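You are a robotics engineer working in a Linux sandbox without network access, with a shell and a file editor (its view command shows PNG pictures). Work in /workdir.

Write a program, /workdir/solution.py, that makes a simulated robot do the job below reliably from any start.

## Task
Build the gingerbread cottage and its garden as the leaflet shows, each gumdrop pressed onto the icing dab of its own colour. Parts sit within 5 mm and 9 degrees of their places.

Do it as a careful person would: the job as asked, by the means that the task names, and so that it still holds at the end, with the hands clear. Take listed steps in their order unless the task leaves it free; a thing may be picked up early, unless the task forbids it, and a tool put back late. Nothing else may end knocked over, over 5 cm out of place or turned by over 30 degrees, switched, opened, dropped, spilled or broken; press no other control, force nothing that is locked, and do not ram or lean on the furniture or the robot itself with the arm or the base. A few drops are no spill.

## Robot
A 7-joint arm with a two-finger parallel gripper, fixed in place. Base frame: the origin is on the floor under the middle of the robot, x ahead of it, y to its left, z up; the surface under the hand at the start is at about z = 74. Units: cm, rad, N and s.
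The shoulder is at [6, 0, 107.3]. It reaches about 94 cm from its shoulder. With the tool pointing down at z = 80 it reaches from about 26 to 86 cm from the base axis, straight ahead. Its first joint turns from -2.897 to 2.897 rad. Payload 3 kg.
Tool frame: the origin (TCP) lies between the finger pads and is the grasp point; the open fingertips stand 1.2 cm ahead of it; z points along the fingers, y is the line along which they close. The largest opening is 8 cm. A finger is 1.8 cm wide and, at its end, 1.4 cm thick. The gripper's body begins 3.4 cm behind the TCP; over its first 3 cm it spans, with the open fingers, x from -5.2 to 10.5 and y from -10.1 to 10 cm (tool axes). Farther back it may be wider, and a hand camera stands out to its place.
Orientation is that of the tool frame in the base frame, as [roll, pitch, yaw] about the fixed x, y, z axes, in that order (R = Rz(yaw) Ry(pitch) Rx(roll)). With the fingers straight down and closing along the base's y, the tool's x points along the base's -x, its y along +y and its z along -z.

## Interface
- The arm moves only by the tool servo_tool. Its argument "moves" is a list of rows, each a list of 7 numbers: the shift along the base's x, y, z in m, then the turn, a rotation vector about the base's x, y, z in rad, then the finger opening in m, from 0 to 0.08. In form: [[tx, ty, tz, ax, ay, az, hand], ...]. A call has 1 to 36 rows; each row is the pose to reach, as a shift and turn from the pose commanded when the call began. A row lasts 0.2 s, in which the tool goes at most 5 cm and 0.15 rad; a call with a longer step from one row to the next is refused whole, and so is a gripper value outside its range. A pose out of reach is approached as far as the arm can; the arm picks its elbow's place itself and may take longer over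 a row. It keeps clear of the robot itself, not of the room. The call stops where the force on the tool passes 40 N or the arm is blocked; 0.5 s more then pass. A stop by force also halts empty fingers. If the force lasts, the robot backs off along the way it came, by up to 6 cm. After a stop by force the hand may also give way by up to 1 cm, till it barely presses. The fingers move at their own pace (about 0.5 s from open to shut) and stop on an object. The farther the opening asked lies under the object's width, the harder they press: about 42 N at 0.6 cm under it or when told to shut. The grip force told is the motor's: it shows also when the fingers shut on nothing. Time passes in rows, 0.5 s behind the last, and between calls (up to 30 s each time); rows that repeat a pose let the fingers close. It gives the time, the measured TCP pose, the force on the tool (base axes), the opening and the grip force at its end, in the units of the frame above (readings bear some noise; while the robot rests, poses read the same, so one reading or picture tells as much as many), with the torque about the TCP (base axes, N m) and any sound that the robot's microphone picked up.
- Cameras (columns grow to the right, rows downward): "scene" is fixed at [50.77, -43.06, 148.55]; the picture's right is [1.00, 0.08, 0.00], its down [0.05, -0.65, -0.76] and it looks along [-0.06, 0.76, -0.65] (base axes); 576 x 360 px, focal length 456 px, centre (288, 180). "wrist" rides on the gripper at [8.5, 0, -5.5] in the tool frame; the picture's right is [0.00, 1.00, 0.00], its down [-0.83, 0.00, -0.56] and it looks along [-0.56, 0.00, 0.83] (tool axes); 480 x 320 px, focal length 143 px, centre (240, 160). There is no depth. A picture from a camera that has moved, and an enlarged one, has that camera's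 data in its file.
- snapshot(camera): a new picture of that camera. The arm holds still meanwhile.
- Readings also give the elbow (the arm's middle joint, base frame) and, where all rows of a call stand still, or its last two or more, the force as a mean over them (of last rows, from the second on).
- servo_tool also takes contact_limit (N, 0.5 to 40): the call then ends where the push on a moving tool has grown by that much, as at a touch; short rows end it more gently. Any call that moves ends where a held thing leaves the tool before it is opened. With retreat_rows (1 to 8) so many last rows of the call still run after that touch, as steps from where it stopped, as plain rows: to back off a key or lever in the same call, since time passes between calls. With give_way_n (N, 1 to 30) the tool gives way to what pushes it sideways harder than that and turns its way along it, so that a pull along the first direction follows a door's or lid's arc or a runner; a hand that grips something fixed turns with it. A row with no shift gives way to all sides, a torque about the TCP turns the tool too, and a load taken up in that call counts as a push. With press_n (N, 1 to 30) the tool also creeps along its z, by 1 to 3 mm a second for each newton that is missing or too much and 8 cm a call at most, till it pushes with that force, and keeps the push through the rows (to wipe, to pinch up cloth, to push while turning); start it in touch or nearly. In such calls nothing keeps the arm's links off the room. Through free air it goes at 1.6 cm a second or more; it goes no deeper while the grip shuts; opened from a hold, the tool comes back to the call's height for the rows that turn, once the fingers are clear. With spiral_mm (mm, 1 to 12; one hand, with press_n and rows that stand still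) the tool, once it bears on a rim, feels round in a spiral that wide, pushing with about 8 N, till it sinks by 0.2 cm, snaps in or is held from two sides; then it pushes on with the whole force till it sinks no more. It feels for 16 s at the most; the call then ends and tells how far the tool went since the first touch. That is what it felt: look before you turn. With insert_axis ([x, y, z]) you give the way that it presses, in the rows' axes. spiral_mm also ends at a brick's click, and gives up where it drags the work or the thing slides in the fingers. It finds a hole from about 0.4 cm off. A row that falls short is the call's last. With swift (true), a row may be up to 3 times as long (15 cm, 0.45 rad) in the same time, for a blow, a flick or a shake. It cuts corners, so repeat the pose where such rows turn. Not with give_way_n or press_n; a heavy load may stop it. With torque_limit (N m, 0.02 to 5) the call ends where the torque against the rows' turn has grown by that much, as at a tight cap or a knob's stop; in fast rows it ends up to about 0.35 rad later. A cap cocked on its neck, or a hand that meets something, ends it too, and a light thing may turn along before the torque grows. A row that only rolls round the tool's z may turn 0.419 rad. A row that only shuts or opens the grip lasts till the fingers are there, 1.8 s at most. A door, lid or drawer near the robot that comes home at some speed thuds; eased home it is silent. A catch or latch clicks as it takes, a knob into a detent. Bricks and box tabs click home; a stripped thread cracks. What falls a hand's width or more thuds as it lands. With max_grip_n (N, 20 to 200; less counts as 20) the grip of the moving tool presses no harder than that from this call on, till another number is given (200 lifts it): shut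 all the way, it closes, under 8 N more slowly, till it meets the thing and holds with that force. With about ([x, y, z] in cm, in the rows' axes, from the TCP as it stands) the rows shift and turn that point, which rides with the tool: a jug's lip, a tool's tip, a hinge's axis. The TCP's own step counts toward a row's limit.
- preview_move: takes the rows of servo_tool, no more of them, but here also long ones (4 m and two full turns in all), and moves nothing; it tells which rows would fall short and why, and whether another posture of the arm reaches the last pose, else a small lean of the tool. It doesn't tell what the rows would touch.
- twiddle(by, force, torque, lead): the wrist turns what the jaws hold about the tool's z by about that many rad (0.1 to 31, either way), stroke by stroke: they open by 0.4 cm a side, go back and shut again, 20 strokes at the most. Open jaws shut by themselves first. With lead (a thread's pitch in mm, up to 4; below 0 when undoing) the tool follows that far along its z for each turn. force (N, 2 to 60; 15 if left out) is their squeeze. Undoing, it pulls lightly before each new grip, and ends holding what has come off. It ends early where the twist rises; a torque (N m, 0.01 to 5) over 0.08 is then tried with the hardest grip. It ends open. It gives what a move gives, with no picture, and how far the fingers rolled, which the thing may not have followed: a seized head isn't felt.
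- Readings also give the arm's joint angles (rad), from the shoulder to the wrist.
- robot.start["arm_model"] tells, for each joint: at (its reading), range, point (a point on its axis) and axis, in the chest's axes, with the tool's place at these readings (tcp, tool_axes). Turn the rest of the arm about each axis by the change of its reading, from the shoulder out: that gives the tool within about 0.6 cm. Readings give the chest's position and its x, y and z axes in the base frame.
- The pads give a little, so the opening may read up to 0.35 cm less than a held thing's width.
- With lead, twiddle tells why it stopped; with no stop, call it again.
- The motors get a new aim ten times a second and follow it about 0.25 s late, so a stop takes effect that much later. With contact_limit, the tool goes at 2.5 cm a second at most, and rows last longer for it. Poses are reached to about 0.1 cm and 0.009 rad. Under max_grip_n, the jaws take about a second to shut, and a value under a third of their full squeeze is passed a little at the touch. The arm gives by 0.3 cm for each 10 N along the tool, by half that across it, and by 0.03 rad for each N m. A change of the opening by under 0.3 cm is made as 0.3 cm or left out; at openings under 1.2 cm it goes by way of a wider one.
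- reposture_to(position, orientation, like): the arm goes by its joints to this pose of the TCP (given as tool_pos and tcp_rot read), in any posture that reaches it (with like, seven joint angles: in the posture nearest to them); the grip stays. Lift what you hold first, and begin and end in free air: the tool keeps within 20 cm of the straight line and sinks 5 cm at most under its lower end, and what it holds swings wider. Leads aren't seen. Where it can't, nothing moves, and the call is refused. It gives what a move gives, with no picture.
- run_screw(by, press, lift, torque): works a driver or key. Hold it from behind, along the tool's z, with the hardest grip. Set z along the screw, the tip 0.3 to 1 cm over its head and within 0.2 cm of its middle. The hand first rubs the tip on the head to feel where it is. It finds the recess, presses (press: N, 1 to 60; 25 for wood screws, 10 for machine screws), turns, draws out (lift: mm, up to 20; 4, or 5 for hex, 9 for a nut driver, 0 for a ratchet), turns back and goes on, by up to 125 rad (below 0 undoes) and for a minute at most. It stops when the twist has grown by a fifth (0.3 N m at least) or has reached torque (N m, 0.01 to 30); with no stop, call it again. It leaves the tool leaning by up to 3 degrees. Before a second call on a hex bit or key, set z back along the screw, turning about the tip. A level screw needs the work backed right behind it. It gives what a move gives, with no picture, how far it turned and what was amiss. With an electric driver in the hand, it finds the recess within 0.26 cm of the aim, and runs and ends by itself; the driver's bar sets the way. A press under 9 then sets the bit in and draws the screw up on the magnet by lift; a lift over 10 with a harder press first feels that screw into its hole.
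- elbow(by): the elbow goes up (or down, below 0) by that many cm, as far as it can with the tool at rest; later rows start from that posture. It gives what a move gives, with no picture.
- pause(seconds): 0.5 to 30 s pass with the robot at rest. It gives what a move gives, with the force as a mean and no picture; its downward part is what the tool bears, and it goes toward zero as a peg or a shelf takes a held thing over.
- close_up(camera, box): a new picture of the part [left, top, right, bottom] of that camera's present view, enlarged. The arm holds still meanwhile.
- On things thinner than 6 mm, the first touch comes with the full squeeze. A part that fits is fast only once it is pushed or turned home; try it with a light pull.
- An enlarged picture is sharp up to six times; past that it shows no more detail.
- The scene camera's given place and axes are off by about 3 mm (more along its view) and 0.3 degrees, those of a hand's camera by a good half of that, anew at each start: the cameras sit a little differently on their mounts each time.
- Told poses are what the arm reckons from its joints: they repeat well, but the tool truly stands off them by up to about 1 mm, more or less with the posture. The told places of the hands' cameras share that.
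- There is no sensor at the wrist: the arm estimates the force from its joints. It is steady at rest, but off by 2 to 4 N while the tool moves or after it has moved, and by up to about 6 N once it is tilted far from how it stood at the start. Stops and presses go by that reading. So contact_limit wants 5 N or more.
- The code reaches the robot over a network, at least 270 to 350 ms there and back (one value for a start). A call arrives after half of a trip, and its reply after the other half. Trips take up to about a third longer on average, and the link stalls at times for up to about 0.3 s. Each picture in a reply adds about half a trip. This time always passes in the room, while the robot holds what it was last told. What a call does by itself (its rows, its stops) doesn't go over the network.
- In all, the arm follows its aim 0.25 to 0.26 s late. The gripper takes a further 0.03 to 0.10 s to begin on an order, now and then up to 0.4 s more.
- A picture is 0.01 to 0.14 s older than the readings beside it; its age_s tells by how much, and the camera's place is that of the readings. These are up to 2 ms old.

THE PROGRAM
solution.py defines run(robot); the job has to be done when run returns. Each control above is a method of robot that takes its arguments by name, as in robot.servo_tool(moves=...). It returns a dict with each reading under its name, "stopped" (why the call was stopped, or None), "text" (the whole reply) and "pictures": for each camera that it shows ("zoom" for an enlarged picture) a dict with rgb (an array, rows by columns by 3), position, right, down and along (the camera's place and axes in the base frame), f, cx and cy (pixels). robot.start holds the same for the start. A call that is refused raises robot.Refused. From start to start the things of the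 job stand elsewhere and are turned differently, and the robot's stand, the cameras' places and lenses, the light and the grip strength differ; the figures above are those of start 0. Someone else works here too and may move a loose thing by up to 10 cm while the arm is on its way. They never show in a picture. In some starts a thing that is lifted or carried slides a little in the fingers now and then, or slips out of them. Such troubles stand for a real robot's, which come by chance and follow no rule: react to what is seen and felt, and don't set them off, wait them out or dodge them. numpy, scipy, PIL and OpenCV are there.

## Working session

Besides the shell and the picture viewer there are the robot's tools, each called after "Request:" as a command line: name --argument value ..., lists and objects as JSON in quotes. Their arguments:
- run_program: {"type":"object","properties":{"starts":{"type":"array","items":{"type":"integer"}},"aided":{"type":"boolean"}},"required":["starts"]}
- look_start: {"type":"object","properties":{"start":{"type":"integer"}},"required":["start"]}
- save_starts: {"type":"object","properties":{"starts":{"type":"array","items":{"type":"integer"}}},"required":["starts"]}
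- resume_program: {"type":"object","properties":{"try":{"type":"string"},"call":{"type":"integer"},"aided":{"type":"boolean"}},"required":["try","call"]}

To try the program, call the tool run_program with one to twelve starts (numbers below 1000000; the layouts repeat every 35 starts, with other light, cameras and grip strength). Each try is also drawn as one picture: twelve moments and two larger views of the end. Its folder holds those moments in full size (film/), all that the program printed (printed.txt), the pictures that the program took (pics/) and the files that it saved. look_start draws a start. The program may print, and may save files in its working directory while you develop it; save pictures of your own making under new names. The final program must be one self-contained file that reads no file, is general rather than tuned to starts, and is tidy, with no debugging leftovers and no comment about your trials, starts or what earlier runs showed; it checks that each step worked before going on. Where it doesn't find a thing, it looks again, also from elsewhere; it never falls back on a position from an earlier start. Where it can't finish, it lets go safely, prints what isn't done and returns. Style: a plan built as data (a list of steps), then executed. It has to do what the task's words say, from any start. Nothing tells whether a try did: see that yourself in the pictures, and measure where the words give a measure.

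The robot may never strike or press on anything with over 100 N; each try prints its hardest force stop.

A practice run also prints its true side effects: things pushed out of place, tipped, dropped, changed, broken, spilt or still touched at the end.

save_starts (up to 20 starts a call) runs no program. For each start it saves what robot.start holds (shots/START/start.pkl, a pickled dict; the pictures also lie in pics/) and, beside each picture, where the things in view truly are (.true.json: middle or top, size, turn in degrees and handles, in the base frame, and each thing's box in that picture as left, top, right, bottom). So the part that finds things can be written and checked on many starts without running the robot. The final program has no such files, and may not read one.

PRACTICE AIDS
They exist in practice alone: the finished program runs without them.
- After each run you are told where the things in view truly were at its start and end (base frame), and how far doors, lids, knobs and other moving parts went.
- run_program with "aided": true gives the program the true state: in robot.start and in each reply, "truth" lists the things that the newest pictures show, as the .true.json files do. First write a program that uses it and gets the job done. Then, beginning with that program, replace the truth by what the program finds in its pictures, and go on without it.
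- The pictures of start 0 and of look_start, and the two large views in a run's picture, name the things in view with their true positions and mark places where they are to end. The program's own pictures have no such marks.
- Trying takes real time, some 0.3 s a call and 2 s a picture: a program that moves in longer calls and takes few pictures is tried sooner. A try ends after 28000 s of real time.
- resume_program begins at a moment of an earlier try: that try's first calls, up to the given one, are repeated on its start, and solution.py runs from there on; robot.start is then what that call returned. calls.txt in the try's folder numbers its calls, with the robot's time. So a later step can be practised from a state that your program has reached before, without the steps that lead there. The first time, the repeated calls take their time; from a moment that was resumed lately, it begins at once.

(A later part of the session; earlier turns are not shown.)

```bash
cd /workdir && cat src/d_scene.py dev/main.py dev/sum.py; ls; ls runs | tail -5
```

```text
# ------------------------------------------------------------------ what is where

FULL_TURN = np.arange(45) * 2 * np.pi / 45
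# how a thing is searched for: its yaws, pixels per cm, and the slack of its fit (shifts and turns, in its own axes)
SEARCH = {
    "board": (FULL_TURN, 1.6, [0.5, 0.5, 0.02, 0.001, 0.001, 0.04]),
    "rack": (FULL_TURN, 2.0, [0.5, 0.5, 0.02, 0.001, 0.001, 0.04]),
    "roof": (FULL_TURN[:23], 3.0, [0.5, 0.5, 0.2, 0.02, 0.02, 0.05]),
    "wafer": (FULL_TURN[:23], 3.5, [0.5, 0.5, 0.3, 0.001, 0.03, 0.05]),
    "gumdrop": ([0.0], 5.0, [0.5, 0.5, 0.3, 0.001, 0.001, 0.001]),
}
LEVELS = {"board": TABLE + 2, "rack": TABLE}
IN_RACK = [0.4, 0.2, 0.03, 0.03, 0.004, 0.02]


class Thing:
    """A thing with its pose, which rides with its carrier: the rack that it stands in, or the board."""

    def __init__(self, name, carrier=None, local=None):
        self.name, self.kind, self.shape = name, name.split()[-1], SHAPES[name]
        self.carrier, self.local = carrier, local
        self.on_edge = any(name == part for content in RACKS.values() for part, _ in content)
        self.step = None  # the one that has placed it

    @property
    def T(self):
        if self.carrier is None:
            return self.local
        return None if self.carrier.T is None else self.carrier.T @ self.local

    @T.setter
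    def T(self, T):
        self.local = T if self.carrier is None else inv(self.carrier.T) @ T

    @property
    def cloud(self):
        return apply(self.T, self.shape.cloud)


def box_round(point, half, height=0.0):
    return point + np.array(list(itertools.product((-half, half), (-half, half), (-height, height))))


def clearance(tool, boxes, cloud):
    """How far each of the boxes, given in the tool's frame, is from the cloud and the table."""
    local = apply(inv(tool), cloud)
    local = local[((local > boxes[:, 0::2].min(0) - 3) & (local < boxes[:, 1::2].max(0) + 3)).all(1), None]
    beyond = np.maximum(boxes[:, 0::2] - local, local - boxes[:, 1::2])
    distance = np.linalg.norm(np.maximum(beyond, 0), axis=2) + np.minimum(beyond.max(2), 0)
    lowest = np.minimum(boxes[:, 0::2] * tool[2, :3], boxes[:, 1::2] * tool[2, :3]).sum(1) + tool[2, 3]
    return np.minimum(distance.min(0, initial=3.0), lowest - TABLE)


class Scene:
    """Knows the things on the table, finds them and moves the hand about between them."""

    def __init__(self, robot):
        self.arm = Arm(robot)
        self.camera = Camera(self.arm)
        self.board, self.leaflet = Thing("board"), Thing("leaflet")
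        self.things = [self.board, self.leaflet]
        for name, content in RACKS.items():
            rack = Thing(name)
            self.things += [rack] + [Thing(part, rack, shift(0, y, 0.8)) for part, y in content]
        self.things += [Thing(name) for name in ("roof", "roof", "wafer", *(colour + " gumdrop" for colour in DABS))]
        self.held, self.hold = None, np.eye(4)

    def others(self, *without):
        return [thing for thing in self.things if thing.T is not None and thing is not self.held and thing not in without]

    def obstacles(self, *without):
        return np.concatenate([np.zeros((0, 3))] + [thing.cloud for thing in self.others(*without)])

    def blockers(self, thing):
        """The prisms that may hide a part of the thing from the camera."""
        near = self.arm.aim[:3, 3] if thing is self.held else thing.T[:3, 3]
        prisms = [prism for other in self.others(thing) if np.linalg.norm((other.T[:3, 3] - near)[:2]) < 28
                  for prism in other.shape.placed(other.T) if prism.high - prism.low > 0.02]
        if self.held not in (None, thing):
            prisms += self.held.shape.placed(self.arm.aim @ self.hold)
        return prisms

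    def boxes(self):
        """The hand with what it holds."""
        boxes = hand_boxes(self.arm.gap)
        if self.held:
            cloud = apply(self.hold, self.held.shape.cloud)
            boxes = np.r_[boxes, [np.c_[cloud.min(0), cloud.max(0)].ravel()]]
        return boxes

    def route(self, goal):
        """Poses up, across and down to the goal, high enough to pass over everything and within reach."""
        arm, cloud, boxes, routes = self.arm, self.obstacles(), self.boxes(), []
        joints = arm.solve(goal)
        for rise, inward in itertools.product(np.arange(0, 41, 2), (0, 4, 9)):
            height = min(arm.aim[2, 3], goal[2, 3]) + rise
            start, end = (shift(z=max(0, height - T[2, 3])) @ T for T in (arm.aim, goal))
            way = arm.arc(start, end, joints, inward)
            if rise == 40 or all(clearance(T, boxes, cloud).min() > 2.5 for T in [start, way[-1], *way]):
                routes.append(arm.line(arm.aim, start, 2.5) + [start] + way + arm.line(end, goal, 2.5))
                if all(arm.solve(T) is not None for T in way[1:-1:2]):
                    return routes[-1]
                if len(routes) == 6:
                    break
        return routes[0]

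    def untwist(self):
        """Goes by the joints to a plain posture higher up, if one of the ways there keeps clear of everything."""
        arm, cloud, boxes, options = self.arm, self.obstacles(), self.boxes(), []
        upright = shift(*arm.aim[:3, 3]) @ hand_down(arm.stance(arm.aim)[2])
        for height, T in itertools.product((25, 32, 39), (arm.aim, upright)):
            T = shift(z=max(0, TABLE + height - T[2, 3])) @ T
            joints = arm.solve(T)
            if joints is not None and abs(joints[2]) < 0.4 and abs(joints[4]) < 1.0:
                way = [arm.forward(arm.joints + share * (joints - arm.joints))[0] for share in np.linspace(0, 1, 25)]
                options.append((min(clearance(tool, boxes, cloud).min() for tool in way), T, joints))
        room, T, joints = max(options, key=lambda option: option[0], default=(0, None, None))
        self.note("untwist", room, arm.joints, joints)
        if room > 1.5:
            with contextlib.suppress(arm.robot.Refused):
                arm.reposture(T, joints)

    def travel(self, goal):
        arm, stop = self.arm, None
        for _ in range(3):
            if stop or (arm.twisted() and not self.held):
                arm.move(shift(z=np.clip(TABLE + 20 - arm.aim[2, 3], 0, 6)) @ arm.aim, step=2.0)
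                self.untwist()
            stop = arm.follow(self.route(goal))
            if stop != "fell short":
                break
            self.note("short", arm.joints, (arm.tool - goal)[:3, 3])
        if stop:
            raise Trouble(f"the arm was stopped on its way ({stop})")

    def viewpoints(self, point, height, slant=0.0, facing=None):
        """Poses from which the camera looks at the point, the handiest first, each from another side."""
        arm, cloud, boxes, found = self.arm, self.obstacles(), self.boxes(), []
        headings = arm.azimuth(point) + np.arange(4) * np.pi / 2 if facing is None else facing
        for heading in headings:
            for tilt, more, extra in ((-0.3, 0, 0), (-0.3, 0, 6), (0, 0.3, 0), (0.2, 0.5, 0), (-0.6, -0.3, 0), (0, 0.4, 8)):
                eye = point + (height + extra) * (UP - np.tan(slant + more) * rot(z=heading)[:3, 0])
                T = shift(*eye) @ hand_down(heading, tilt + 0.7 * slant) @ shift(*-MOUNT[:3, 3])
                q = arm.solve(T)
                if slant + more < 1 and q is not None and q[3] > 1.0 and clearance(T, boxes, cloud).min() > 2.5:
                    found.append((abs(q[6] - arm.joints[6]) + 5 * abs(more) + 0.1 * extra, T))
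                    break
        return [T for _, T in sorted(found, key=lambda pair: pair[0])]

    def spot(self, thing, view, near, radius):
        """Searches the picture for the thing, with all that it carries. Returns a score and the pose."""
        yaws, scale, _ = SEARCH[thing.kind]
        prisms = thing.shape.prisms + [prism for other in self.things if other.carrier is thing and other is not self.held
                                       for prism in other.shape.placed(other.local)]
        taken = [(other.T, other.shape.high[:2] + min(thing.shape.high[:2]) / 2) for other in self.others(thing)
                 if other.kind in ("board", "rack") or other.name == thing.name]
        return search(view, prisms, np.r_[near[:2], LEVELS.get(thing.kind, TABLE)], radius, yaws, scale, taken)

    def refit(self, thing, views, reach, slack=None, enough=0.5):
        """Fits the thing's pose to the pictures. Returns whether it is there."""
        slack = SEARCH[thing.kind][2] if slack is None else slack
        T = shift(*thing.T[:2, 3], LEVELS[thing.kind]) @ rot(z=yaw_of(thing.T)) if thing.kind in LEVELS else thing.T
        T, share = fit(views, thing.shape, T, slack, reach, self.blockers(thing))
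        self.note("refit", thing.name, share, (inv(thing.T) @ T)[:3, 3], rotvec(inv(thing.T) @ T))
        if share > enough:
            thing.T = T
        return share > enough

    def turn_right_way(self, rack, view):
        """A rack looks the same either way round, so the outlines of the biscuits in it decide."""
        def agreement(T):
            rack.T = T
            return sum(fit([view], part.shape, part.T, IN_RACK, 0.5, self.blockers(part))[1]
                       for part in self.others() if part.carrier is rack)

        rack.T = max((rack.T, rack.T @ rot(z=np.pi)), key=agreement)

    def sweep(self, azimuth, offsets):
        """Pictures from high up, at these angles round the shoulder."""
        for offset in offsets:
            point = self.arm.polar(azimuth + offset, 60, TABLE)
            self.travel(shift(*point + 42 * UP) @ hand_down(azimuth + offset + np.pi / 2, -0.3) @ shift(*-MOUNT[:3, 3]))
            yield self.camera.shoot(apply(shift(*point) @ rot(z=azimuth + offset), box_round(0, 1) * [32, 20, 0]))

    def survey(self):
        """Finds the board, where the fixed camera points or else anywhere in reach, and then all the rest."""
        arm, fixed = self.arm, self.arm.robot.start["pictures"]["scene"]
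        focus = np.array(fixed["position"]) + np.array(fixed["along"]) * (TABLE - fixed["position"][2]) / fixed["along"][2]
        arm.move(shift(z=max(0, TABLE + 32 - arm.aim[2, 3])) @ arm.aim)
        for view in self.sweep(arm.azimuth(focus), (0, -0.4, 0.4, 0.8, -0.8, -1.2)):
            palest = view.rgb.min(2)
            self.camera.balance(view, view.rgb[palest >= np.percentile(palest, 97)])
            score, T = self.spot(self.board, view, view.eye, 26)
            if score > 0.33:
                self.board.T = T
                if self.refit(self.board, [view], 1.0):
                    break
        else:
            raise Trouble("the cake board isn't in sight")
        icing = apply(self.board.T, np.mgrid[-13:13.1, -10:10.1, 0:1].reshape(3, -1).T)
        self.camera.balance(view, view.sample(view.project(icing)[None])[0])
        calibrated, views = self.camera.calibrate(), []
        for view in self.sweep(arm.azimuth(self.board.T[:3, 3]), (-0.7, -0.35, 0, 0.35, 0.7)):
            views.append(view)
            calibrated = calibrated or self.camera.calibrate()
        self.find_leaflet()
        for thing in self.things[2:]:
            if thing.carrier is None:
                score, T = max((self.spot(thing, view, view.eye, 32) for view in views), key=lambda pair: pair[0])
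                thing.T = T if score > 0.4 else None
                self.note("survey", thing.name, score, T[:3, 3])

    def find_leaflet(self):
        """The leaflet stands behind the board and is only in the way; its foot tells where."""
        arm, middle = self.arm, self.board.T[:3, 3]
        azimuth = arm.azimuth(middle)
        near = arm.polar(azimuth, arm.radius(middle) + 24, TABLE)
        self.travel(shift(*arm.polar(azimuth, arm.radius(middle) - 5, TABLE + 36)) @ hand_down(azimuth, -0.1))
        view = self.camera.shoot(box_round(near, 34))
        foot = Prism("paper", rectangle(-21, 21, 0, 4), -0.3, 0, self.leaflet.shape.prisms[0].frame)
        score, T = search(view, [foot], near, 12, azimuth - np.pi / 2 + np.arange(-5, 6) * 0.14, 1.5)
        self.note("leaflet", score, T[:3, 3], self.camera.white, self.camera.amend[:3, 3])
        if score > 0.25:
            self.leaflet.T = T
            self.refit(self.leaflet, [view], 2.0, [2, 2, 0.05, 0.003, 0.003, 0.1])

    def locate(self, thing):
        """Finds a thing on the table afresh: where it last was, from two sides, then all over. Returns the picture."""
        for wide in (False, True):
            if wide:
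                views = self.sweep(self.arm.azimuth(self.board.T[:3, 3]), (0.9, 0.55, 0.2, -0.15, -0.5, -0.85))
                score, T = max((self.spot(thing, view, view.eye, 34) for view in views), key=lambda pair: pair[0])
                thing.T = T if score > 0.3 else None
            if thing.T is None:
                continue
            near, size = thing.T[:3, 3], max(thing.shape.high[:2])
            for viewpoint in self.viewpoints(near, 22 + size)[:2]:
                self.travel(viewpoint)
                view = self.camera.shoot(box_round(near, 8 + size / 2))
                score, T = self.spot(thing, view, near, 12)
                self.note("spot", thing.name, score, T[:3, 3] - near)
                if score > 0.4:
                    thing.T = T
                    if self.refit(thing, [view], 0.7):
                        if thing.kind == "rack":
                            self.turn_right_way(thing, view)
                        return view
        raise Trouble(f"the {thing.name} isn't in sight")

    def examine(self, thing):
        """Measures a part that should stand in its rack or on the board, a biscuit by its face. Returns the picture."""
        middle, expected, blockers = apply(thing.T, thing.shape.middle), thing.T, self.blockers(thing)
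        marks = apply(expected, thing.shape.marks[:, 0] + 0.1 * unit(thing.shape.marks[:, 2:].sum(1)))

        def hidden(T):
            return np.any([prism.hides((T @ MOUNT)[:3, 3], marks) for prism in blockers], 0).mean().round(1)

        if thing.on_edge:
            viewpoints = self.viewpoints(middle, 19, 0.65, yaw_of(expected) + np.pi / 2 + np.array([0, np.pi, 0.5, np.pi - 0.5]))
            slack, starts = [0.5, 0.1, 0.4, 0.04, 0.08, 0.03], [shift(), shift(z=1), shift(1.3), shift(-1.3)]
            starts += [shift(-2 * tilt, 0, 0.5) @ rot(y=tilt) for tilt in (0.2, -0.2, 0.4, -0.4)]
        else:
            viewpoints = self.viewpoints(middle, 19, 0.65) if thing.kind == "gumdrop" else self.viewpoints(middle, 22)
            slack, starts = [0.6, 0.6, 0.15, 0.03, 0.05, 0.08], [shift(), shift(1.2), shift(-1.2), shift(y=1.2), shift(y=-1.2)]
        for viewpoint in sorted(viewpoints, key=hidden)[:2]:
            self.travel(viewpoint)
            view = self.camera.shoot(np.r_[thing.cloud, box_round(middle, 5, 3)])
            self.refit(thing.carrier, [view], 0.4, [0.1, 0.1, 0.02, 0.001, 0.001, 0.003])
            blockers, best = self.blockers(thing), (None, 0.6)
            for start in starts:
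                best = max(best, fit([view], thing.shape, thing.T @ start, slack, 0.9, blockers), key=lambda pair: pair[1])
                if best[1] > 0.8:
                    break
            if best[0] is not None:
                self.note("examine", best[1], (inv(thing.T) @ best[0])[:3, 3], rotvec(inv(thing.T) @ best[0]))
                thing.T = best[0]
                return view
        raise Trouble(f"the {thing.name} isn't where it should be")

# ---- dev hook
import pickle, traceback, copy, time as _time
_LOG=open('log.txt','w')
def _f(x):
    if isinstance(x,(np.ndarray,np.floating,float)): return str(np.round(x,3).tolist()).replace(', ',' ')
    return str(x)
class Spy:
    def __init__(s,r): s._r=r; s.start=r.start; s.Refused=r.Refused; s.n=0; s.now=r.start.get('truth',[]); s.rec=[('start',{},s.slim(r.start))]
    def slim(s,rep):
        rep=dict(rep); rep['pictures']={k:{a:b for a,b in p.items() if a!='rgb'} for k,p in rep.get('pictures',{}).items()}; return rep
    def __getattr__(s,k):
        f=getattr(s._r,k)
        def g(**kw):
            rep=f(**kw); s.n+=1; s.rec.append((k,kw,s.slim(rep)))
            if rep.get('truth'): s.now=rep['truth']
            for l in rep['text'].split('\n'):
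                if 'heard' in l: log('SOUND',l[-100:])
            if rep.get('stopped'): log('STOP',str(rep['stopped'])[:100],rep['contact_force'])
            return rep
        return g
SPY=None
def log(*a): _LOG.write(f'{SPY.n if SPY else 0} '+' '.join(_f(x) for x in a)+'\n'); _LOG.flush()
Builder.note=lambda self,*a: log(*a)
Scene.note=lambda self,*a: log(*a)
_do=Builder.do
def _do2(self,step):
    log('=== STEP',step.part,'clock',self.arm.reply['clock'])
    SPY.states[SPY.n]=(PLAN_INDEX(step),[(t.name,None if t.carrier is None else self.things.index(t.carrier),t.local) for t in self.things],self.camera.white,self.camera.amend,self.arm.aim,self.arm.opening)
    return _do(self,step)
PLAN_INDEX=lambda step:[k for k,s in enumerate(PLAN) if s is step][0]
Builder.do=_do2
_run=run
def run(robot):
    global SPY
    SPY=Spy(robot); SPY.states={}
    try: _run(SPY)
    except Exception: log('EXC',traceback.format_exc()[-900:])
    finally:
        log('END clock',SPY.rec[-1][2].get('clock')); pickle.dump((SPY.rec,SPY.states),open('rec.pkl','wb')); pickle.dump(SPY.shots,open('shots.pkl','wb'))
_init=Builder.__init__
def _init2(self,robot):
    _init(self,robot); SPY.b=self; SPY.shots={}
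Builder.__init__=_init2
_shoot=Camera.shoot
def _shoot2(self,points):
    v=_shoot(self,points); b=SPY.b
    SPY.shots[SPY.n]=([(t.name,None if t.carrier is None else b.things.index(t.carrier),t.local) for t in b.things],None if b.held is None else b.things.index(b.held),b.hold,self.white,self.amend,b.arm.aim,b.arm.gap)
    return v
Camera.shoot=_shoot2
import sys,glob,re
for d in sorted(glob.glob(f'/workdir/runs/{sys.argv[1]}*')):
    o=d.split('/')[-1]+':'; P=None
    for l in open(d+'/log.txt'):
        w=l.split()
        if len(w)<2 or not w[0].isdigit(): continue
        n=w[0]
        if w[1]=='===': o+=f' |{n} '+''.join(x[:3] for x in w[3:w.index('clock')][:1])+' '
        elif w[1]=='stage': o+=('s' if w[2]=='None' else 'S')+(f'{float(w[3]):.2f}'[1:] if float(w[3])>.15 else '')
        elif w[1]=='entry': o+='e'
        elif w[1]=='slid': o+=f'~{float(w[3]):.1f}'
        elif w[1]=='pinch': o+='P' if float(w[2])>.52 else ''
        elif w[1]=='gauge': o+=('G' if w[2]!='None' else '')+(f'g{float(w[3]):.2f}' if abs(float(w[3]))>.1 else '')
        elif w[1]=='sight' and w[2]=='False': o+='B'
        elif w[1]=='inspect':
            if float(w[2])>.22 or float(w[3])>.06: o+=f'({float(w[2]):.2f} r{float(w[3]):.2f})'
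        elif w[1]=='trouble': o+=f'<{n} '+' '.join(w[2:])[:70].replace('the ','')+'>'
        elif w[1]=='SOUND': o+=f'!' if 'snap' in l else f'<{n} {l.strip().split("SOUND")[1][-40:]}>'
        elif w[1]=='press': P=l
        elif w[1]=='STOP' and 'as much as was asked' not in l: o+=f'<{n} STOP {l.split(":")[1][:32] if ":" in l else l[:50]}>'
        elif w[1]=='EXC': o+=' EXC '+[x for x in open(d+'/log.txt').read().split('EXC')[1].split('\n') if x.strip()][-2][-80:]
        elif w[1]=='END': o+=f' END {n}'
    p=open(d+'/printed.txt').read().strip()
    print(o+('\n   PRINTED: '+p[-300:] if p else ''))
__pycache__
dev
mk.sh
pics
runs
shots
solution.py
src
start0
stats.py
100_start135
100_start146
101_start146
102_start115
102_start146
```

Request:
run_program --starts '[168,169,170,171,172,173,174,175,176,177]' --aided true

```text
start 168: the program ran to its end; ended at 761 s after 340 calls; force stops 0; side effects: gb fence0 broken; picture: runs/103_start168/film.png
truly, at the start (base frame, cm): iced cake board middle [54.3, 40.3, 75.1], turned -128.0 degrees; gingerbread side wall middle [44.6, 70.4, 78.2], turned 64.0 degrees; doorway gable middle [37.8, 73.7, 79.7], turned 64.0 degrees; gingerbread roof panel middle [32.0, 56.5, 75.0], turned 43.0 degrees; gingerbread fence middle [75.2, 34.3, 76.9], turned 80.0 degrees; gingerbread side wall middle [48.0, 68.7, 78.2], turned 64.0 degrees; window gable middle [41.2, 72.0, 79.7], turned 64.0 degrees; gingerbread roof panel middle [17.3, 68.6, 75.0], turned -42.0 degrees; gingerbread fence middle [78.7, 33.6, 76.9], turned 80.0 degrees; forked tree half middle [89.4, 31.7, 78.8], turned 80.0 degrees; pointed tree half middle [85.8, 32.4, 79.1], turned 80.0 degrees; red gingerbread door middle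 [82.3, 33.0, 77.3], turned 80.0 degrees; wafer roll middle [75.8, 6.8, 74.7], turned -8.0 degrees; red gumdrop middle [56.8, 16.0, 75.0], turned -138.0 degrees; yellow gumdrop middle [58.9, 19.5, 75.0], turned -62.0 degrees; green gumdrop middle [80.9, 15.1, 75.0], turned 5.0 degrees
truly, at the end (base frame, cm): iced cake board middle [54.3, 40.3, 75.1], turned -128.0 degrees; gingerbread side wall middle [57.3, 38.3, 78.4], turned 141.0 degrees; doorway gable middle [56.2, 44.6, 80.9], turned 51.0 degrees; gingerbread roof panel middle [57.4, 38.5, 83.9], turned 51.0 degrees; gingerbread fence middle [155.9, -1873.8, -5997.9], turned 103.0 degrees; gingerbread side wall middle [62.6, 44.9, 78.4], turned 141.0 degrees; window gable middle [63.7, 38.6, 80.9], turned -129.0 degrees; gingerbread roof panel middle [62.5, 44.8, 83.9], turned 51.0 degrees; gingerbread fence middle [53.1, 54.1, 77.1], turned -129.0 degrees; forked tree half middle [53.0, 29.9, 79.0], turned 52.0 degrees; pointed tree half middle [53.0, 29.8, 80.3], turned 141.0 degrees; red gingerbread door middle [55.4, 47.2, 77.5], turned -39.0 degrees; wafer roll middle [59.9, 41.7, 86.6], turned 51.0 degrees; red gumdrop middle [56.8, 16.0, 75.0], turned -138.0 degrees; yellow gumdrop middle [58.9, 19.5, 75.0], turned -62.0 degrees; green gumdrop middle [80.9, 15.1, 75.0], turned 5.0 degrees
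Stopped because something broke. Not done: fence, red gumdrop, yellow gumdrop, green gumdrop, purple gumdrop.

start 169: the program ran to its end; ended at 969 s after 467 calls; force stops 0; side effects: none; picture: runs/103_start169/film.png
truly, at the start (base frame, cm): iced cake board middle [42.7, 39.1, 75.1], turned -46.0 degrees; gingerbread side wall middle [34.2, 66.9, 78.2], turned 62.0 degrees; doorway gable middle [27.5, 70.5, 79.7], turned 62.0 degrees; gingerbread roof panel middle [21.5, 50.8, 75.0], turned 50.0 degrees; gingerbread fence middle [67.0, 31.6, 76.9], turned 41.0 degrees; gingerbread side wall middle [37.6, 65.1, 78.2], turned 62.0 degrees; window gable middle [30.9, 68.7, 79.7], turned 62.0 degrees; gingerbread roof panel middle [8.6, 60.7, 75.0], turned -85.0 degrees; gingerbread fence middle [69.3, 28.8, 76.9], turned 41.0 degrees; forked tree half middle [76.3, 20.6, 78.8], turned 41.0 degrees; pointed tree half middle [74.0, 23.4, 79.1], turned 41.0 degrees; red gingerbread door middle [71.7, 26.1, 77.3], turned 41.0 degrees; wafer roll middle [60.0, 3.0, 74.7], turned 44.0 degrees; red gumdrop middle [36.7, 23.0, 75.0], turned 171.0 degrees; yellow gumdrop middle [58.0, 23.4, 75.3], turned 86.0 degrees; green gumdrop middle [62.3, 41.0, 75.0], turned -10.0 degrees
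truly, at the end (base frame, cm): iced cake board middle [42.7, 39.2, 75.1], turned -46.0 degrees; gingerbread side wall middle [45.1, 41.9, 78.4], turned -136.0 degrees; doorway gable middle [38.7, 41.6, 80.9], turned -46.0 degrees; gingerbread roof panel middle [44.9, 41.9, 83.9], turned 135.0 degrees; gingerbread fence middle [36.8, 31.7, 77.1], turned 134.0 degrees; gingerbread side wall middle [39.2, 47.9, 78.4], turned -136.0 degrees; window gable middle [45.6, 48.3, 80.9], turned -45.0 degrees; gingerbread roof panel middle [39.1, 47.6, 83.9], turned 135.0 degrees; gingerbread fence middle [28.9, 39.8, 77.1], turned 134.0 degrees; forked tree half middle [53.0, 36.6, 79.0], turned -46.0 degrees; pointed tree half middle [53.0, 36.6, 80.3], turned 44.0 degrees; red gingerbread door middle [36.1, 41.2, 77.5], turned -136.0 degrees; wafer roll middle [42.1, 44.9, 86.6], turned 135.0 degrees; red gumdrop middle [40.8, 33.8, 77.2], turned 176.0 degrees; yellow gumdrop middle [45.5, 32.1, 77.2], turned -169.0 degrees; green gumdrop middle [42.3, 28.3, 77.2], turned 49.0 degrees

start 170: the program ran to its end; ended at 982 s after 453 calls; force stops 0; side effects: none; picture: runs/103_start170/film.png
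truly, at the start (base frame, cm): iced cake board middle [49.8, 37.0, 75.1], turned -43.0 degrees; gingerbread side wall middle [34.1, 58.1, 78.2], turned 55.0 degrees; doorway gable middle [27.8, 62.4, 79.7], turned 55.0 degrees; gingerbread roof panel middle [19.0, 40.9, 75.0], turned 47.0 degrees; gingerbread fence middle [73.9, 27.3, 76.9], turned 22.0 degrees; gingerbread side wall middle [37.2, 55.9, 78.2], turned 55.0 degrees; window gable middle [30.9, 60.2, 79.7], turned 55.0 degrees; gingerbread roof panel middle [8.4, 54.9, 75.0], turned 110.0 degrees; gingerbread fence middle [75.3, 24.0, 76.9], turned 22.0 degrees; forked tree half middle [79.3, 14.0, 78.8], turned 22.0 degrees; pointed tree half middle [78.0, 17.3, 79.1], turned 22.0 degrees; red gingerbread door middle [76.6, 20.7, 77.3], turned 22.0 degrees; wafer roll middle [41.6, 16.1, 74.7], turned -6.0 degrees; red gumdrop middle [81.0, 4.3, 75.0], turned -13.0 degrees; yellow gumdrop middle [60.4, -2.7, 75.0], turned 173.0 degrees; green gumdrop middle [60.3, 21.7, 75.0], turned -101.0 degrees
truly, at the end (base frame, cm): iced cake board middle [49.9, 37.0, 75.1], turned -43.0 degrees; gingerbread side wall middle [52.1, 39.8, 78.4], turned -133.0 degrees; doorway gable middle [45.7, 39.2, 80.9], turned -43.0 degrees; gingerbread roof panel middle [46.0, 45.4, 83.9], turned -43.0 degrees; gingerbread fence middle [44.2, 29.2, 77.1], turned 137.0 degrees; gingerbread side wall middle [45.9, 45.6, 78.4], turned 47.0 degrees; window gable middle [52.3, 46.2, 80.9], turned -43.0 degrees; gingerbread roof panel middle [51.9, 39.9, 83.9], turned -43.0 degrees; gingerbread fence middle [36.1, 36.9, 77.1], turned -43.0 degrees; forked tree half middle [60.2, 34.8, 79.0], turned 137.0 degrees; pointed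 tree half middle [60.2, 34.8, 80.3], turned 47.0 degrees; red gingerbread door middle [43.1, 38.8, 77.5], turned 47.0 degrees; wafer roll middle [49.0, 42.7, 86.6], turned 137.0 degrees; red gumdrop middle [48.1, 31.5, 77.2], turned -102.0 degrees; yellow gumdrop middle [52.9, 30.0, 77.2], turned -37.0 degrees; green gumdrop middle [49.8, 26.0, 77.2], turned 5.0 degrees

start 171: the program ran to its end; ended at 955 s after 445 calls; force stops 0; side effects: none; picture: runs/103_start171/film.png
truly, at the start (base frame, cm): iced cake board middle [47.2, 50.0, 75.1], turned -141.0 degrees; gingerbread side wall middle [31.4, 71.9, 78.2], turned 54.0 degrees; doorway gable middle [25.3, 76.4, 79.7], turned 54.0 degrees; gingerbread roof panel middle [19.3, 56.2, 75.0], turned -152.0 degrees; gingerbread fence middle [66.3, 39.5, 76.9], turned 54.0 degrees; gingerbread side wall middle [34.5, 69.6, 78.2], turned 54.0 degrees; window gable middle [28.4, 74.1, 79.7], turned 54.0 degrees; gingerbread roof panel middle [9.5, 80.0, 75.0], turned -59.0 degrees; gingerbread fence middle [69.3, 37.4, 76.9], turned 54.0 degrees; forked tree half middle [78.0, 31.1, 78.8], turned 54.0 degrees; pointed tree half middle [75.1, 33.2, 79.1], turned 54.0 degrees; red gingerbread door middle [72.2, 35.3, 77.3], turned 54.0 degrees; wafer roll middle [50.0, 28.5, 74.7], turned 141.0 degrees; red gumdrop middle [58.4, 18.5, 75.0], turned -94.0 degrees; yellow gumdrop middle [36.9, 33.2, 75.0], turned -132.0 degrees; green gumdrop middle [58.6, 10.7, 75.0], turned -22.0 degrees
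truly, at the end (base frame, cm): iced cake board middle [47.3, 50.1, 75.1], turned -141.0 degrees; doorway gable middle [50.0, 53.9, 80.9], turned -140.0 degrees; gingerbread roof panel middle [49.9, 47.7, 83.9], turned -140.0 degrees; gingerbread fence middle [40.3, 56.6, 77.1], turned 39.0 degrees; gingerbread roof panel middle [56.1, 52.8, 83.9], turned -141.0 degrees; gingerbread fence middle [49.0, 63.8, 77.1], turned 40.0 degrees; forked tree half middle [43.8, 40.1, 79.0], turned 39.0 degrees; pointed tree half middle [43.8, 40.1, 80.3], turned 130.0 degrees; wafer roll middle [53.0, 50.2, 86.6], turned -140.0 degrees; red gumdrop middle [42.1, 52.5, 77.2], turned -87.0 degrees; yellow gumdrop middle [40.0, 48.0, 77.2], turned -168.0 degrees; green gumdrop middle [36.4, 51.5, 77.2], turned -72.0 degrees; purple gumdrop middle [35.0, 46.8, 77.2], turned 94.0 degrees; wide slotted block middle [30.0, 72.9, 75.0], turned -37.0 degrees

start 172: the program ran to its end; ended at 1012 s after 476 calls; force stops 0; side effects: none; picture: runs/103_start172/film.png
truly, at the start (base frame, cm): iced cake board middle [53.8, 47.3, 75.1], turned -53.0 degrees; gingerbread side wall middle [38.3, 72.9, 78.2], turned 37.0 degrees; doorway gable middle [33.7, 79.0, 79.7], turned 37.0 degrees; gingerbread roof panel middle [28.1, 59.7, 75.0], turned 33.0 degrees; gingerbread fence middle [72.3, 35.7, 76.9], turned 45.0 degrees; gingerbread side wall middle [40.6, 69.9, 78.2], turned 37.0 degrees; window gable middle [36.0, 75.9, 79.7], turned 37.0 degrees; gingerbread roof panel middle [11.9, 69.4, 75.0], turned 42.0 degrees; gingerbread fence middle [74.8, 33.1, 76.9], turned 45.0 degrees; forked tree half middle [82.5, 25.5, 78.8], turned 45.0 degrees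; pointed tree half middle [79.9, 28.0, 79.1], turned 45.0 degrees; red gingerbread door middle [77.4, 30.6, 77.3], turned 45.0 degrees; wafer roll middle [55.6, 22.4, 74.7], turned -44.0 degrees; red gumdrop middle [70.6, 8.4, 75.0], turned -61.0 degrees; yellow gumdrop middle [83.7, 38.3, 75.0], turned -10.0 degrees; green gumdrop middle [73.2, 23.5, 75.5], turned -80.0 degrees
truly, at the end (base frame, cm): iced cake board middle [53.9, 47.3, 75.1], turned -53.0 degrees; gingerbread side wall middle [56.5, 49.7, 78.4], turned 38.0 degrees; doorway gable middle [50.1, 50.1, 80.9], turned -52.0 degrees; gingerbread roof panel middle [56.4, 49.8, 83.9], turned 128.0 degrees; gingerbread fence middle [47.1, 40.6, 77.1], turned 127.0 degrees; gingerbread side wall middle [51.3, 56.4, 78.4], turned 38.0 degrees; window gable middle [57.7, 56.0, 80.9], turned -52.0 degrees; gingerbread roof panel middle [51.3, 56.2, 83.9], turned -52.0 degrees; gingerbread fence middle [40.2, 49.5, 77.1], turned -53.0 degrees; forked tree half middle [63.7, 43.6, 79.0], turned 127.0 degrees; pointed tree half middle [63.7, 43.6, 80.3], turned -143.0 degrees; red gingerbread door middle [47.5, 50.1, 77.5], turned -142.0 degrees; wafer roll middle [53.9, 53.1, 86.6], turned -52.0 degrees; red gumdrop middle [51.3, 42.2, 77.2], turned 155.0 degrees; yellow gumdrop middle [55.7, 40.0, 77.2], turned 58.0 degrees; green gumdrop middle [52.1, 36.5, 77.2], turned 107.0 degrees

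start 173: the program ran to its end; ended at 688 s after 336 calls; force stops 0; side effects: gb fence0 broken; picture: runs/103_start173/film.png
truly, at the start (base frame, cm): iced cake board middle [33.3, 48.0, 75.1], turned -45.0 degrees; gingerbread side wall middle [18.3, 72.5, 78.2], turned 35.0 degrees; doorway gable middle [13.9, 78.7, 79.7], turned 35.0 degrees; gingerbread roof panel middle [7.4, 59.2, 75.0], turned -180.0 degrees; gingerbread fence middle [52.2, 34.9, 76.9], turned 47.0 degrees; gingerbread side wall middle [20.5, 69.4, 78.2], turned 35.0 degrees; window gable middle [16.1, 75.6, 79.7], turned 35.0 degrees; gingerbread roof panel middle [-4.3, 71.4, 75.0], turned 53.0 degrees; gingerbread fence middle [54.8, 32.5, 76.9], turned 47.0 degrees; forked tree half middle [62.6, 25.0, 78.8], turned 47.0 degrees; pointed tree half middle [60.0, 27.5, 79.1], turned 47.0 degrees; red gingerbread door middle [57.4, 30.0, 77.3], turned 47.0 degrees; wafer roll middle [74.2, 27.8, 74.7], turned -107.0 degrees; red gumdrop middle [72.2, 19.1, 75.0], turned -156.0 degrees; yellow gumdrop middle [33.5, 19.5, 75.0], turned 76.0 degrees; green gumdrop middle [40.6, 29.8, 75.0], turned 139.0 degrees
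truly, at the end (base frame, cm): iced cake board middle [33.3, 48.0, 75.1], turned -45.0 degrees; doorway gable middle [29.2, 50.3, 80.9], turned -45.0 degrees; gingerbread roof panel middle [35.4, 50.8, 83.9], turned -45.0 degrees; gingerbread fence middle [134.7, -1873.8, -5997.9], turned 47.0 degrees; window gable middle [35.9, 57.0, 80.9], turned -45.0 degrees; gingerbread roof panel middle [29.7, 56.5, 83.9], turned -45.0 degrees; gingerbread fence middle [19.6, 48.4, 77.1], turned 135.0 degrees; forked tree half middle [43.6, 45.5, 79.0], turned 135.0 degrees; pointed tree half middle [43.6, 45.6, 80.3], turned -135.0 degrees; wafer roll middle [32.3, 53.4, 86.6], turned 135.0 degrees; red gumdrop middle [72.2, 19.1, 75.0], turned -156.0 degrees; yellow gumdrop middle [33.5, 19.5, 75.0], turned 76.0 degrees; green gumdrop middle [40.6, 29.8, 75.0], turned 139.0 degrees; purple gumdrop middle [20.7, 34.5, 75.0], turned -68.0 degrees; blue sweet tile middle [49.3, 22.4, 74.5], turned -45.0 degrees; narrow slotted block middle [57.4, 30.0, 75.0], turned -43.0 degrees
Stopped because something broke. Not done: fence, red gumdrop, yellow gumdrop, green gumdrop, purple gumdrop.

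start 174: the program ran to its end; ended at 937 s after 439 calls; force stops 0; side effects: none; picture: runs/103_start174/film.png
truly, at the start (base frame, cm): iced cake board middle [39.9, 38.8, 75.1], turned -131.0 degrees; gingerbread side wall middle [29.7, 62.1, 78.2], turned 58.0 degrees; doorway gable middle [23.2, 66.1, 79.7], turned 58.0 degrees; gingerbread roof panel middle [14.5, 50.3, 75.0], turned -84.0 degrees; gingerbread fence middle [67.0, 32.0, 76.9], turned 52.0 degrees; gingerbread side wall middle [32.9, 60.1, 78.2], turned 58.0 degrees; window gable middle [26.5, 64.1, 79.7], turned 58.0 degrees; gingerbread roof panel middle [10.3, 75.9, 75.0], turned 150.0 degrees; gingerbread fence middle [69.8, 29.8, 76.9], turned 52.0 degrees; forked tree half middle [78.3, 23.2, 78.8], turned 52.0 degrees; pointed tree half middle [75.5, 25.4, 79.1], turned 52.0 degrees; red gingerbread door middle [72.6, 27.6, 77.3], turned 52.0 degrees; wafer roll middle [72.1, 6.7, 74.7], turned -45.0 degrees; red gumdrop middle [63.1, 38.9, 75.0], turned 96.0 degrees; yellow gumdrop middle [49.1, 24.3, 75.2], turned 162.0 degrees; green gumdrop middle [52.6, 13.3, 75.0], turned 136.0 degrees
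truly, at the end (base frame, cm): iced cake board middle [39.9, 38.8, 75.1], turned -131.0 degrees; doorway gable middle [41.9, 43.1, 80.9], turned -131.0 degrees; gingerbread roof panel middle [48.2, 43.0, 83.9], turned 49.0 degrees; gingerbread fence middle [32.0, 44.2, 77.1], turned 49.0 degrees; gingerbread roof panel middle [42.8, 37.0, 83.9], turned 49.0 degrees; gingerbread fence middle [39.4, 52.7, 77.1], turned -131.0 degrees; forked tree half middle [38.1, 28.4, 79.0], turned -131.0 degrees; pointed tree half middle [38.1, 28.4, 80.3], turned -41.0 degrees; wafer roll middle [45.5, 39.9, 86.6], turned -131.0 degrees; red gumdrop middle [34.4, 40.4, 77.2], turned 69.0 degrees; yellow gumdrop middle [33.1, 35.6, 77.2], turned 1.0 degrees; green gumdrop middle [29.0, 38.5, 77.2], turned -176.0 degrees; purple gumdrop middle [28.4, 33.6, 77.2], turned 42.0 degrees; wide slotted block middle [28.1, 63.1, 75.0], turned -32.0 degrees

start 175: the program ran to its end; ended at 1056 s after 519 calls; force stops 0; side effects: none; picture: runs/103_start175/film.png
truly, at the start (base frame, cm): iced cake board middle [46.5, 36.5, 75.1], turned -43.0 degrees; gingerbread side wall middle [35.7, 60.8, 78.2], turned 54.0 degrees; doorway gable middle [29.6, 65.3, 79.7], turned 54.0 degrees; gingerbread roof panel middle [21.5, 50.0, 75.0], turned -109.0 degrees; gingerbread fence middle [71.6, 34.4, 76.9], turned 36.0 degrees; gingerbread side wall middle [38.8, 58.6, 78.2], turned 54.0 degrees; window gable middle [32.7, 63.0, 79.7], turned 54.0 degrees; gingerbread roof panel middle [17.3, 73.9, 75.0], turned -48.0 degrees; gingerbread fence middle [73.8, 31.5, 76.9], turned 36.0 degrees; forked tree half middle [80.2, 22.8, 78.8], turned 36.0 degrees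; pointed tree half middle [78.0, 25.7, 79.1], turned 36.0 degrees; red gingerbread door middle [75.9, 28.6, 77.3], turned 36.0 degrees; wafer roll middle [54.0, 9.5, 74.7], turned -9.0 degrees; red gumdrop middle [66.5, 38.8, 75.0], turned -114.0 degrees; yellow gumdrop middle [38.3, 21.2, 75.0], turned -45.0 degrees; green gumdrop middle [61.2, 20.7, 75.5], turned 50.0 degrees
truly, at the end (base frame, cm): iced cake board middle [46.5, 36.6, 75.1], turned -43.0 degrees; gingerbread side wall middle [48.6, 39.4, 78.4], turned -133.0 degrees; doorway gable middle [42.3, 38.7, 80.9], turned -43.0 degrees; gingerbread roof panel middle [48.5, 39.4, 83.9], turned -43.0 degrees; gingerbread fence middle [40.9, 28.8, 77.1], turned 137.0 degrees; gingerbread side wall middle [42.5, 45.1, 78.4], turned -133.0 degrees; gingerbread roof panel middle [42.6, 45.0, 83.9], turned -43.0 degrees; gingerbread fence middle [32.8, 36.5, 77.1], turned -43.0 degrees; forked tree half middle [56.8, 34.5, 79.0], turned 137.0 degrees; pointed tree half middle [56.9, 34.5, 80.3], turned -133.0 degrees; red gingerbread door middle [39.7, 38.3, 77.5], turned -133.0 degrees; wafer roll middle [45.6, 42.2, 86.6], turned 137.0 degrees; red gumdrop middle [44.8, 31.1, 77.2], turned -79.0 degrees; yellow gumdrop middle [49.6, 29.6, 77.2], turned 160.0 degrees; green gumdrop middle [46.5, 25.6, 77.2], turned -23.0 degrees; purple gumdrop middle [51.4, 24.9, 77.2], turned 95.0 degrees

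start 176: the program ran to its end; ended at 910 s after 440 calls; force stops 0; side effects: none; picture: runs/103_start176/film.png
truly, at the start (base frame, cm): iced cake board middle [43.9, 35.8, 75.1], turned -44.0 degrees; gingerbread side wall middle [25.5, 57.0, 78.2], turned 28.0 degrees; doorway gable middle [21.9, 63.7, 79.7], turned 28.0 degrees; gingerbread roof panel middle [14.3, 45.2, 75.0], turned 66.0 degrees; gingerbread fence middle [63.3, 28.0, 76.9], turned 40.0 degrees; gingerbread side wall middle [27.3, 53.7, 78.2], turned 28.0 degrees; window gable middle [23.7, 60.3, 79.7], turned 28.0 degrees; gingerbread roof panel middle [6.8, 67.4, 75.0], turned 138.0 degrees; gingerbread fence middle [65.6, 25.3, 76.9], turned 40.0 degrees; forked tree half middle [72.6, 17.0, 78.8], turned 40.0 degrees; pointed tree half middle [70.3, 19.8, 79.1], turned 40.0 degrees; red gingerbread door middle [67.9, 22.5, 77.3], turned 40.0 degrees; wafer roll middle [87.9, 15.0, 74.7], turned 24.0 degrees; red gumdrop middle [38.1, 14.2, 75.0], turned 81.0 degrees; yellow gumdrop middle [50.2, 8.4, 75.5], turned 123.0 degrees; green gumdrop middle [67.8, 9.4, 75.0], turned 149.0 degrees
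truly, at the end (base frame, cm): iced cake board middle [43.9, 35.9, 75.1], turned -44.0 degrees; gingerbread side wall middle [46.2, 38.7, 78.4], turned -134.0 degrees; doorway gable middle [39.9, 38.2, 80.9], turned -45.0 degrees; gingerbread roof panel middle [46.0, 38.7, 83.9], turned 136.0 degrees; gingerbread fence middle [38.1, 28.3, 77.1], turned -45.0 degrees; gingerbread side wall middle [40.2, 44.6, 78.4], turned -134.0 degrees; window gable middle [46.5, 45.0, 80.9], turned 136.0 degrees; gingerbread roof panel middle [40.2, 44.3, 83.9], turned 136.0 degrees; gingerbread fence middle [30.1, 36.2, 77.1], turned 136.0 degrees; forked tree half middle [54.2, 33.5, 79.0], turned 136.0 degrees; pointed tree half middle [54.2, 33.5, 80.3], turned 46.0 degrees; red gingerbread door middle [37.2, 37.7, 77.5], turned -134.0 degrees; wafer roll middle [43.1, 41.5, 86.6], turned -44.0 degrees; red gumdrop middle [42.1, 30.5, 77.2], turned -22.0 degrees; yellow gumdrop middle [46.8, 28.9, 77.2], turned 96.0 degrees; green gumdrop middle [43.7, 25.0, 77.2], turned 180.0 degrees

start 177: the program ran to its end; ended at 1000 s after 454 calls; force stops 0; side effects: none; picture: runs/103_start177/film.png
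truly, at the start (base frame, cm): iced cake board middle [48.5, 41.7, 75.1], turned 73.0 degrees; gingerbread side wall middle [34.5, 69.2, 78.2], turned 58.0 degrees; doorway gable middle [28.1, 73.2, 79.7], turned 58.0 degrees; gingerbread roof panel middle [23.5, 53.0, 75.0], turned 47.0 degrees; gingerbread fence middle [69.9, 32.0, 76.9], turned 45.0 degrees; gingerbread side wall middle [37.7, 67.2, 78.2], turned 58.0 degrees; window gable middle [31.3, 71.2, 79.7], turned 58.0 degrees; gingerbread roof panel middle [12.0, 64.5, 75.0], turned 23.0 degrees; gingerbread fence middle [72.4, 29.4, 76.9], turned 45.0 degrees; forked tree half middle [80.0, 21.8, 78.8], turned 45.0 degrees; pointed tree half middle [77.5, 24.3, 79.1], turned 45.0 degrees; red gingerbread door middle [74.9, 26.9, 77.3], turned 45.0 degrees; wafer roll middle [91.9, 16.4, 74.7], turned 100.0 degrees; red gumdrop middle [86.6, 29.0, 75.0], turned -132.0 degrees; yellow gumdrop middle [60.2, 24.8, 75.4], turned -52.0 degrees; green gumdrop middle [61.4, 13.8, 75.0], turned 62.0 degrees
truly, at the end (base frame, cm): iced cake board middle [48.5, 41.8, 75.1], turned 73.0 degrees; doorway gable middle [48.5, 37.1, 80.9], turned 73.0 degrees; gingerbread roof panel middle [42.8, 34.6, 83.9], turned 73.0 degrees; gingerbread fence middle [58.0, 40.3, 77.1], turned 73.0 degrees; gingerbread roof panel middle [45.1, 42.4, 83.9], turned -107.0 degrees; gingerbread fence middle [54.8, 29.4, 77.1], turned 73.0 degrees; forked tree half middle [45.9, 52.0, 79.0], turned -107.0 degrees; pointed tree half middle [45.9, 52.0, 80.3], turned -16.0 degrees; red gingerbread door middle [50.0, 35.0, 77.5], turned 163.0 degrees; wafer roll middle [43.8, 38.5, 86.6], turned -107.0 degrees; red gumdrop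 middle [54.2, 42.7, 77.2], turned 34.0 degrees; yellow gumdrop middle [53.4, 47.6, 77.2], turned -169.0 degrees; green gumdrop middle [58.4, 46.7, 77.2], turned -45.0 degrees; purple gumdrop middle [56.9, 51.4, 77.2], turned 139.0 degrees
```

```bash
cd /workdir && python3 dev/sum.py 103; for s in 168 173; do echo; tail -22 runs/103_start$s/log.txt | cut -c1-220; done
```

```text
103_start168: |17 wal es |47 wal es |79 win es |103 doo es |125 doo es |160 roo es |179 roo es |198 waf es |220 for <231 forked tree can't be reached>es |261 poi es |283 fen es |313 fen <325 fence can't be reached><336  heard: crash><338 fingers missed fence> END 340
   PRINTED: Stopped because something broke. Not done: fence, red gumdrop, yellow gumdrop, green gumdrop, purple gumdrop.
103_start169: |17 wal es(0.33 r0.01) |47 wal es(0.29 r0.01) |77 win es |99 doo es |121 doo es |154 roo es |174 roo ~0.1~0.1es |194 waf ees |218 for es |247 poi es |271 fen es |300 fen es |331 red ~0.2~0.2es! |356 yel es.21(0.24 r0.02)<387 yellow gumdrop doesn't snap on>es.16! |416 gre eS! |441 pur es! END 467
103_start170: |19 wal es |49 wal es |80 win es |105 doo es |127 doo es |159 roo <171 STOP  the held thing left the tool; t><171 arm was stopped on its way (stopped in row 4: held thing left >es |194 roo es |213 waf es |232 for es |262 poi es |285 fen es |314 fen es |343 red es! |370 yel es! |396 gre es! |424 pur ~0.2~0.2es! END 453
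103_start171: |19 wal es |49 wal es |80 win es |103 doo es |127 doo es |159 roo es |178 roo es |198 waf es |220 for es |249 poi es |273 fen es |302 fen es |331 red es! |363 yel es! |389 gre es! |418 pur es! END 445
103_start172: |17 wal es |46 wal es |75 win es |97 doo es |119 doo es |152 roo es |171 roo es |190 waf es |209 for es |238 poi es |261 fen es |290 fen es |321 red es<355 red gumdrop doesn't snap on>ees.16! |389 yel es! |419 gre es! |446 pur es! END 476
103_start173: |19 wal es |49 wal es |81 win es |103 doo es |125 doo eS.23s |161 roo es |181 roo es |201 waf es(0.38 r0.01) |220 for es |249 poi es |272 fen es |301 fen <311  heard: crash>es<334 fence isn't where it should be> END 336
   PRINTED: Stopped because something broke. Not done: fence, red gumdrop, yellow gumdrop, green gumdrop, purple gumdrop.
103_start174: |19 wal es |50 wal es |81 win es |105 doo es |128 doo es |160 roo es |180 roo es |199 waf es |220 for es |250 poi es |272 fen es |302 fen es |331 red es! |359 yel es.15! |384 gre ~0.2~0.2es! |413 pur es! END 439
103_start175: |21 wal es |51 wal es |82 win es |107 doo es |129 doo eS.30S.41<159 door doesn't go into its place>es |208 roo es |229 roo es |248 waf es |268 for es |299 poi <311 STOP  the held thing left the tool; t><311 pointed tree has slipped out of fingers>~0.7e~0.8eeS.58 |345 fen es |374 fen es |405 red es! |431 yel <436 yellow gumdrop has been moved>es! |464 gre es! |490 pur es! END 519
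103_start176: |17 wal es |47 wal es |78 win es |103 doo es |125 doo es |160 roo es |181 roo ~0.2~0.2es |200 waf es |221 for es |250 poi es |272 fen es |301 fen es |330 red es! |356 yel es! |384 gre es! |410 pur es! END 440
103_start177: |17 wal es |47 wal es |80 win es |102 doo es |127 doo es |158 roo es |181 roo es |201 waf es |223 for es |255 poi es.29 |279 fen es |310 fen es |339 red es! |368 yel es.32! |396 gre es! |424 pur es! END 454

308 site [-0.01 -0.026 0.002 0.0] 0.875
308 sight True 0.0 0.931 [-0.002 0.0 0.008] [0.0 0.004 0.003 -0.136]
308 entry [-0.001 0.028 0.045] 0.064
309 stage None 0.003 -0.4 [0.032 0.095 -0.007]
313 refit board 1.0 [0.024 0.115 0.001] [0.0 -0.0 0.0]
313 examine 0.955 [0.042 0.09 -0.088] [0.005 0.0 -0.003]
313 inspect 0.126 0.006
313 === STEP fence clock 683.9
315 spot small rack 0.737 [0.0 0.0 -0.004]
315 refit small rack 0.958 [-0.002 0.002 0.004] [-0.0 0.0 0.003]
316 choose fence 0.727 [0.88 -0.0 3.27] -0.435 0.9
320 refit small rack 0.926 [-0.077 0.053 0.004] [-0.001 -0.0 0.001]
320 drag [2.79 -2.904 -0.013] [0.001 -0.0 0.8] [0.0 4.5 2.2] 0.0
325 trouble the fence can't be reached
328 spot small rack 0.729 [0.0 0.0 0.003]
328 refit small rack 0.978 [-0.068 0.018 -0.001] [0.0 -0.0 0.006]
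328 choose fence 0.728 [0.88 -0.0 3.27] -0.435 0.9
332 refit fence 0.865 [0.221 -0.011 -0.007] [0.001 -0.0 0.002]
336 SOUND heard: crash
336 gripped 0.69 38.2
338 trouble the fingers missed the fence
340 END clock 761.1

303 spot small rack 0.757 [0.0 0.0 -0.004]
303 refit small rack 0.964 [-0.021 0.045 0.003] [0.0 0.0 0.006]
303 choose fence 0.728 [0.88 -0.0 3.27] -0.435 0.9
307 refit fence 0.919 [0.041 0.035 -0.003] [0.001 -0.0 -0.001]
311 SOUND heard: crash
311 gripped 0.64 22.6
312 off [-0.029 0.068 0.008] [0.001 -0.006 0.002]
315 refit board 0.989 [-0.031 -0.005 -0.007] [-0.0 -0.0 0.002]
315 site [-0.023 -0.007 0.002 -0.0] 0.977
315 sight True 0.0 0.148 [-0.002 0.009 -0.004] [0.0 -0.0 0.0 -0.005]
318 gauge None 0.022 [-0.7 0.5 0.9]
321 site [-0.033 0.034 0.021 0.003] 0.851
321 sight True 0.0 0.134 [-0.007 0.007 -0.013] [0.0 -0.001 -0.0 -0.084]
325 site [-0.016 -0.013 0.013 0.0] 0.9
325 sight True 0.0 0.092 [-0.004 -0.003 -0.007] [-0.0 0.001 -0.0 -0.064]
325 entry [0.032 0.02 0.03] 0.055
326 stage None -0.019 -1.1 [0.098 0.04 -0.023]
329 untwist 3.0 [-0.508 0.464 1.388 2.606 -0.112 0.415 -1.4] [0.859 -0.175 0.094 2.521 0.605 0.815 -1.822]
332 refit board 0.973 [0.066 0.042 -0.024] [-0.0 0.0 0.0]
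334 refit board 1.0 [-0.024 0.019 -0.012] [0.001 -0.0 -0.0]
334 trouble the fence isn't where it should be
336 END clock 688.1
```

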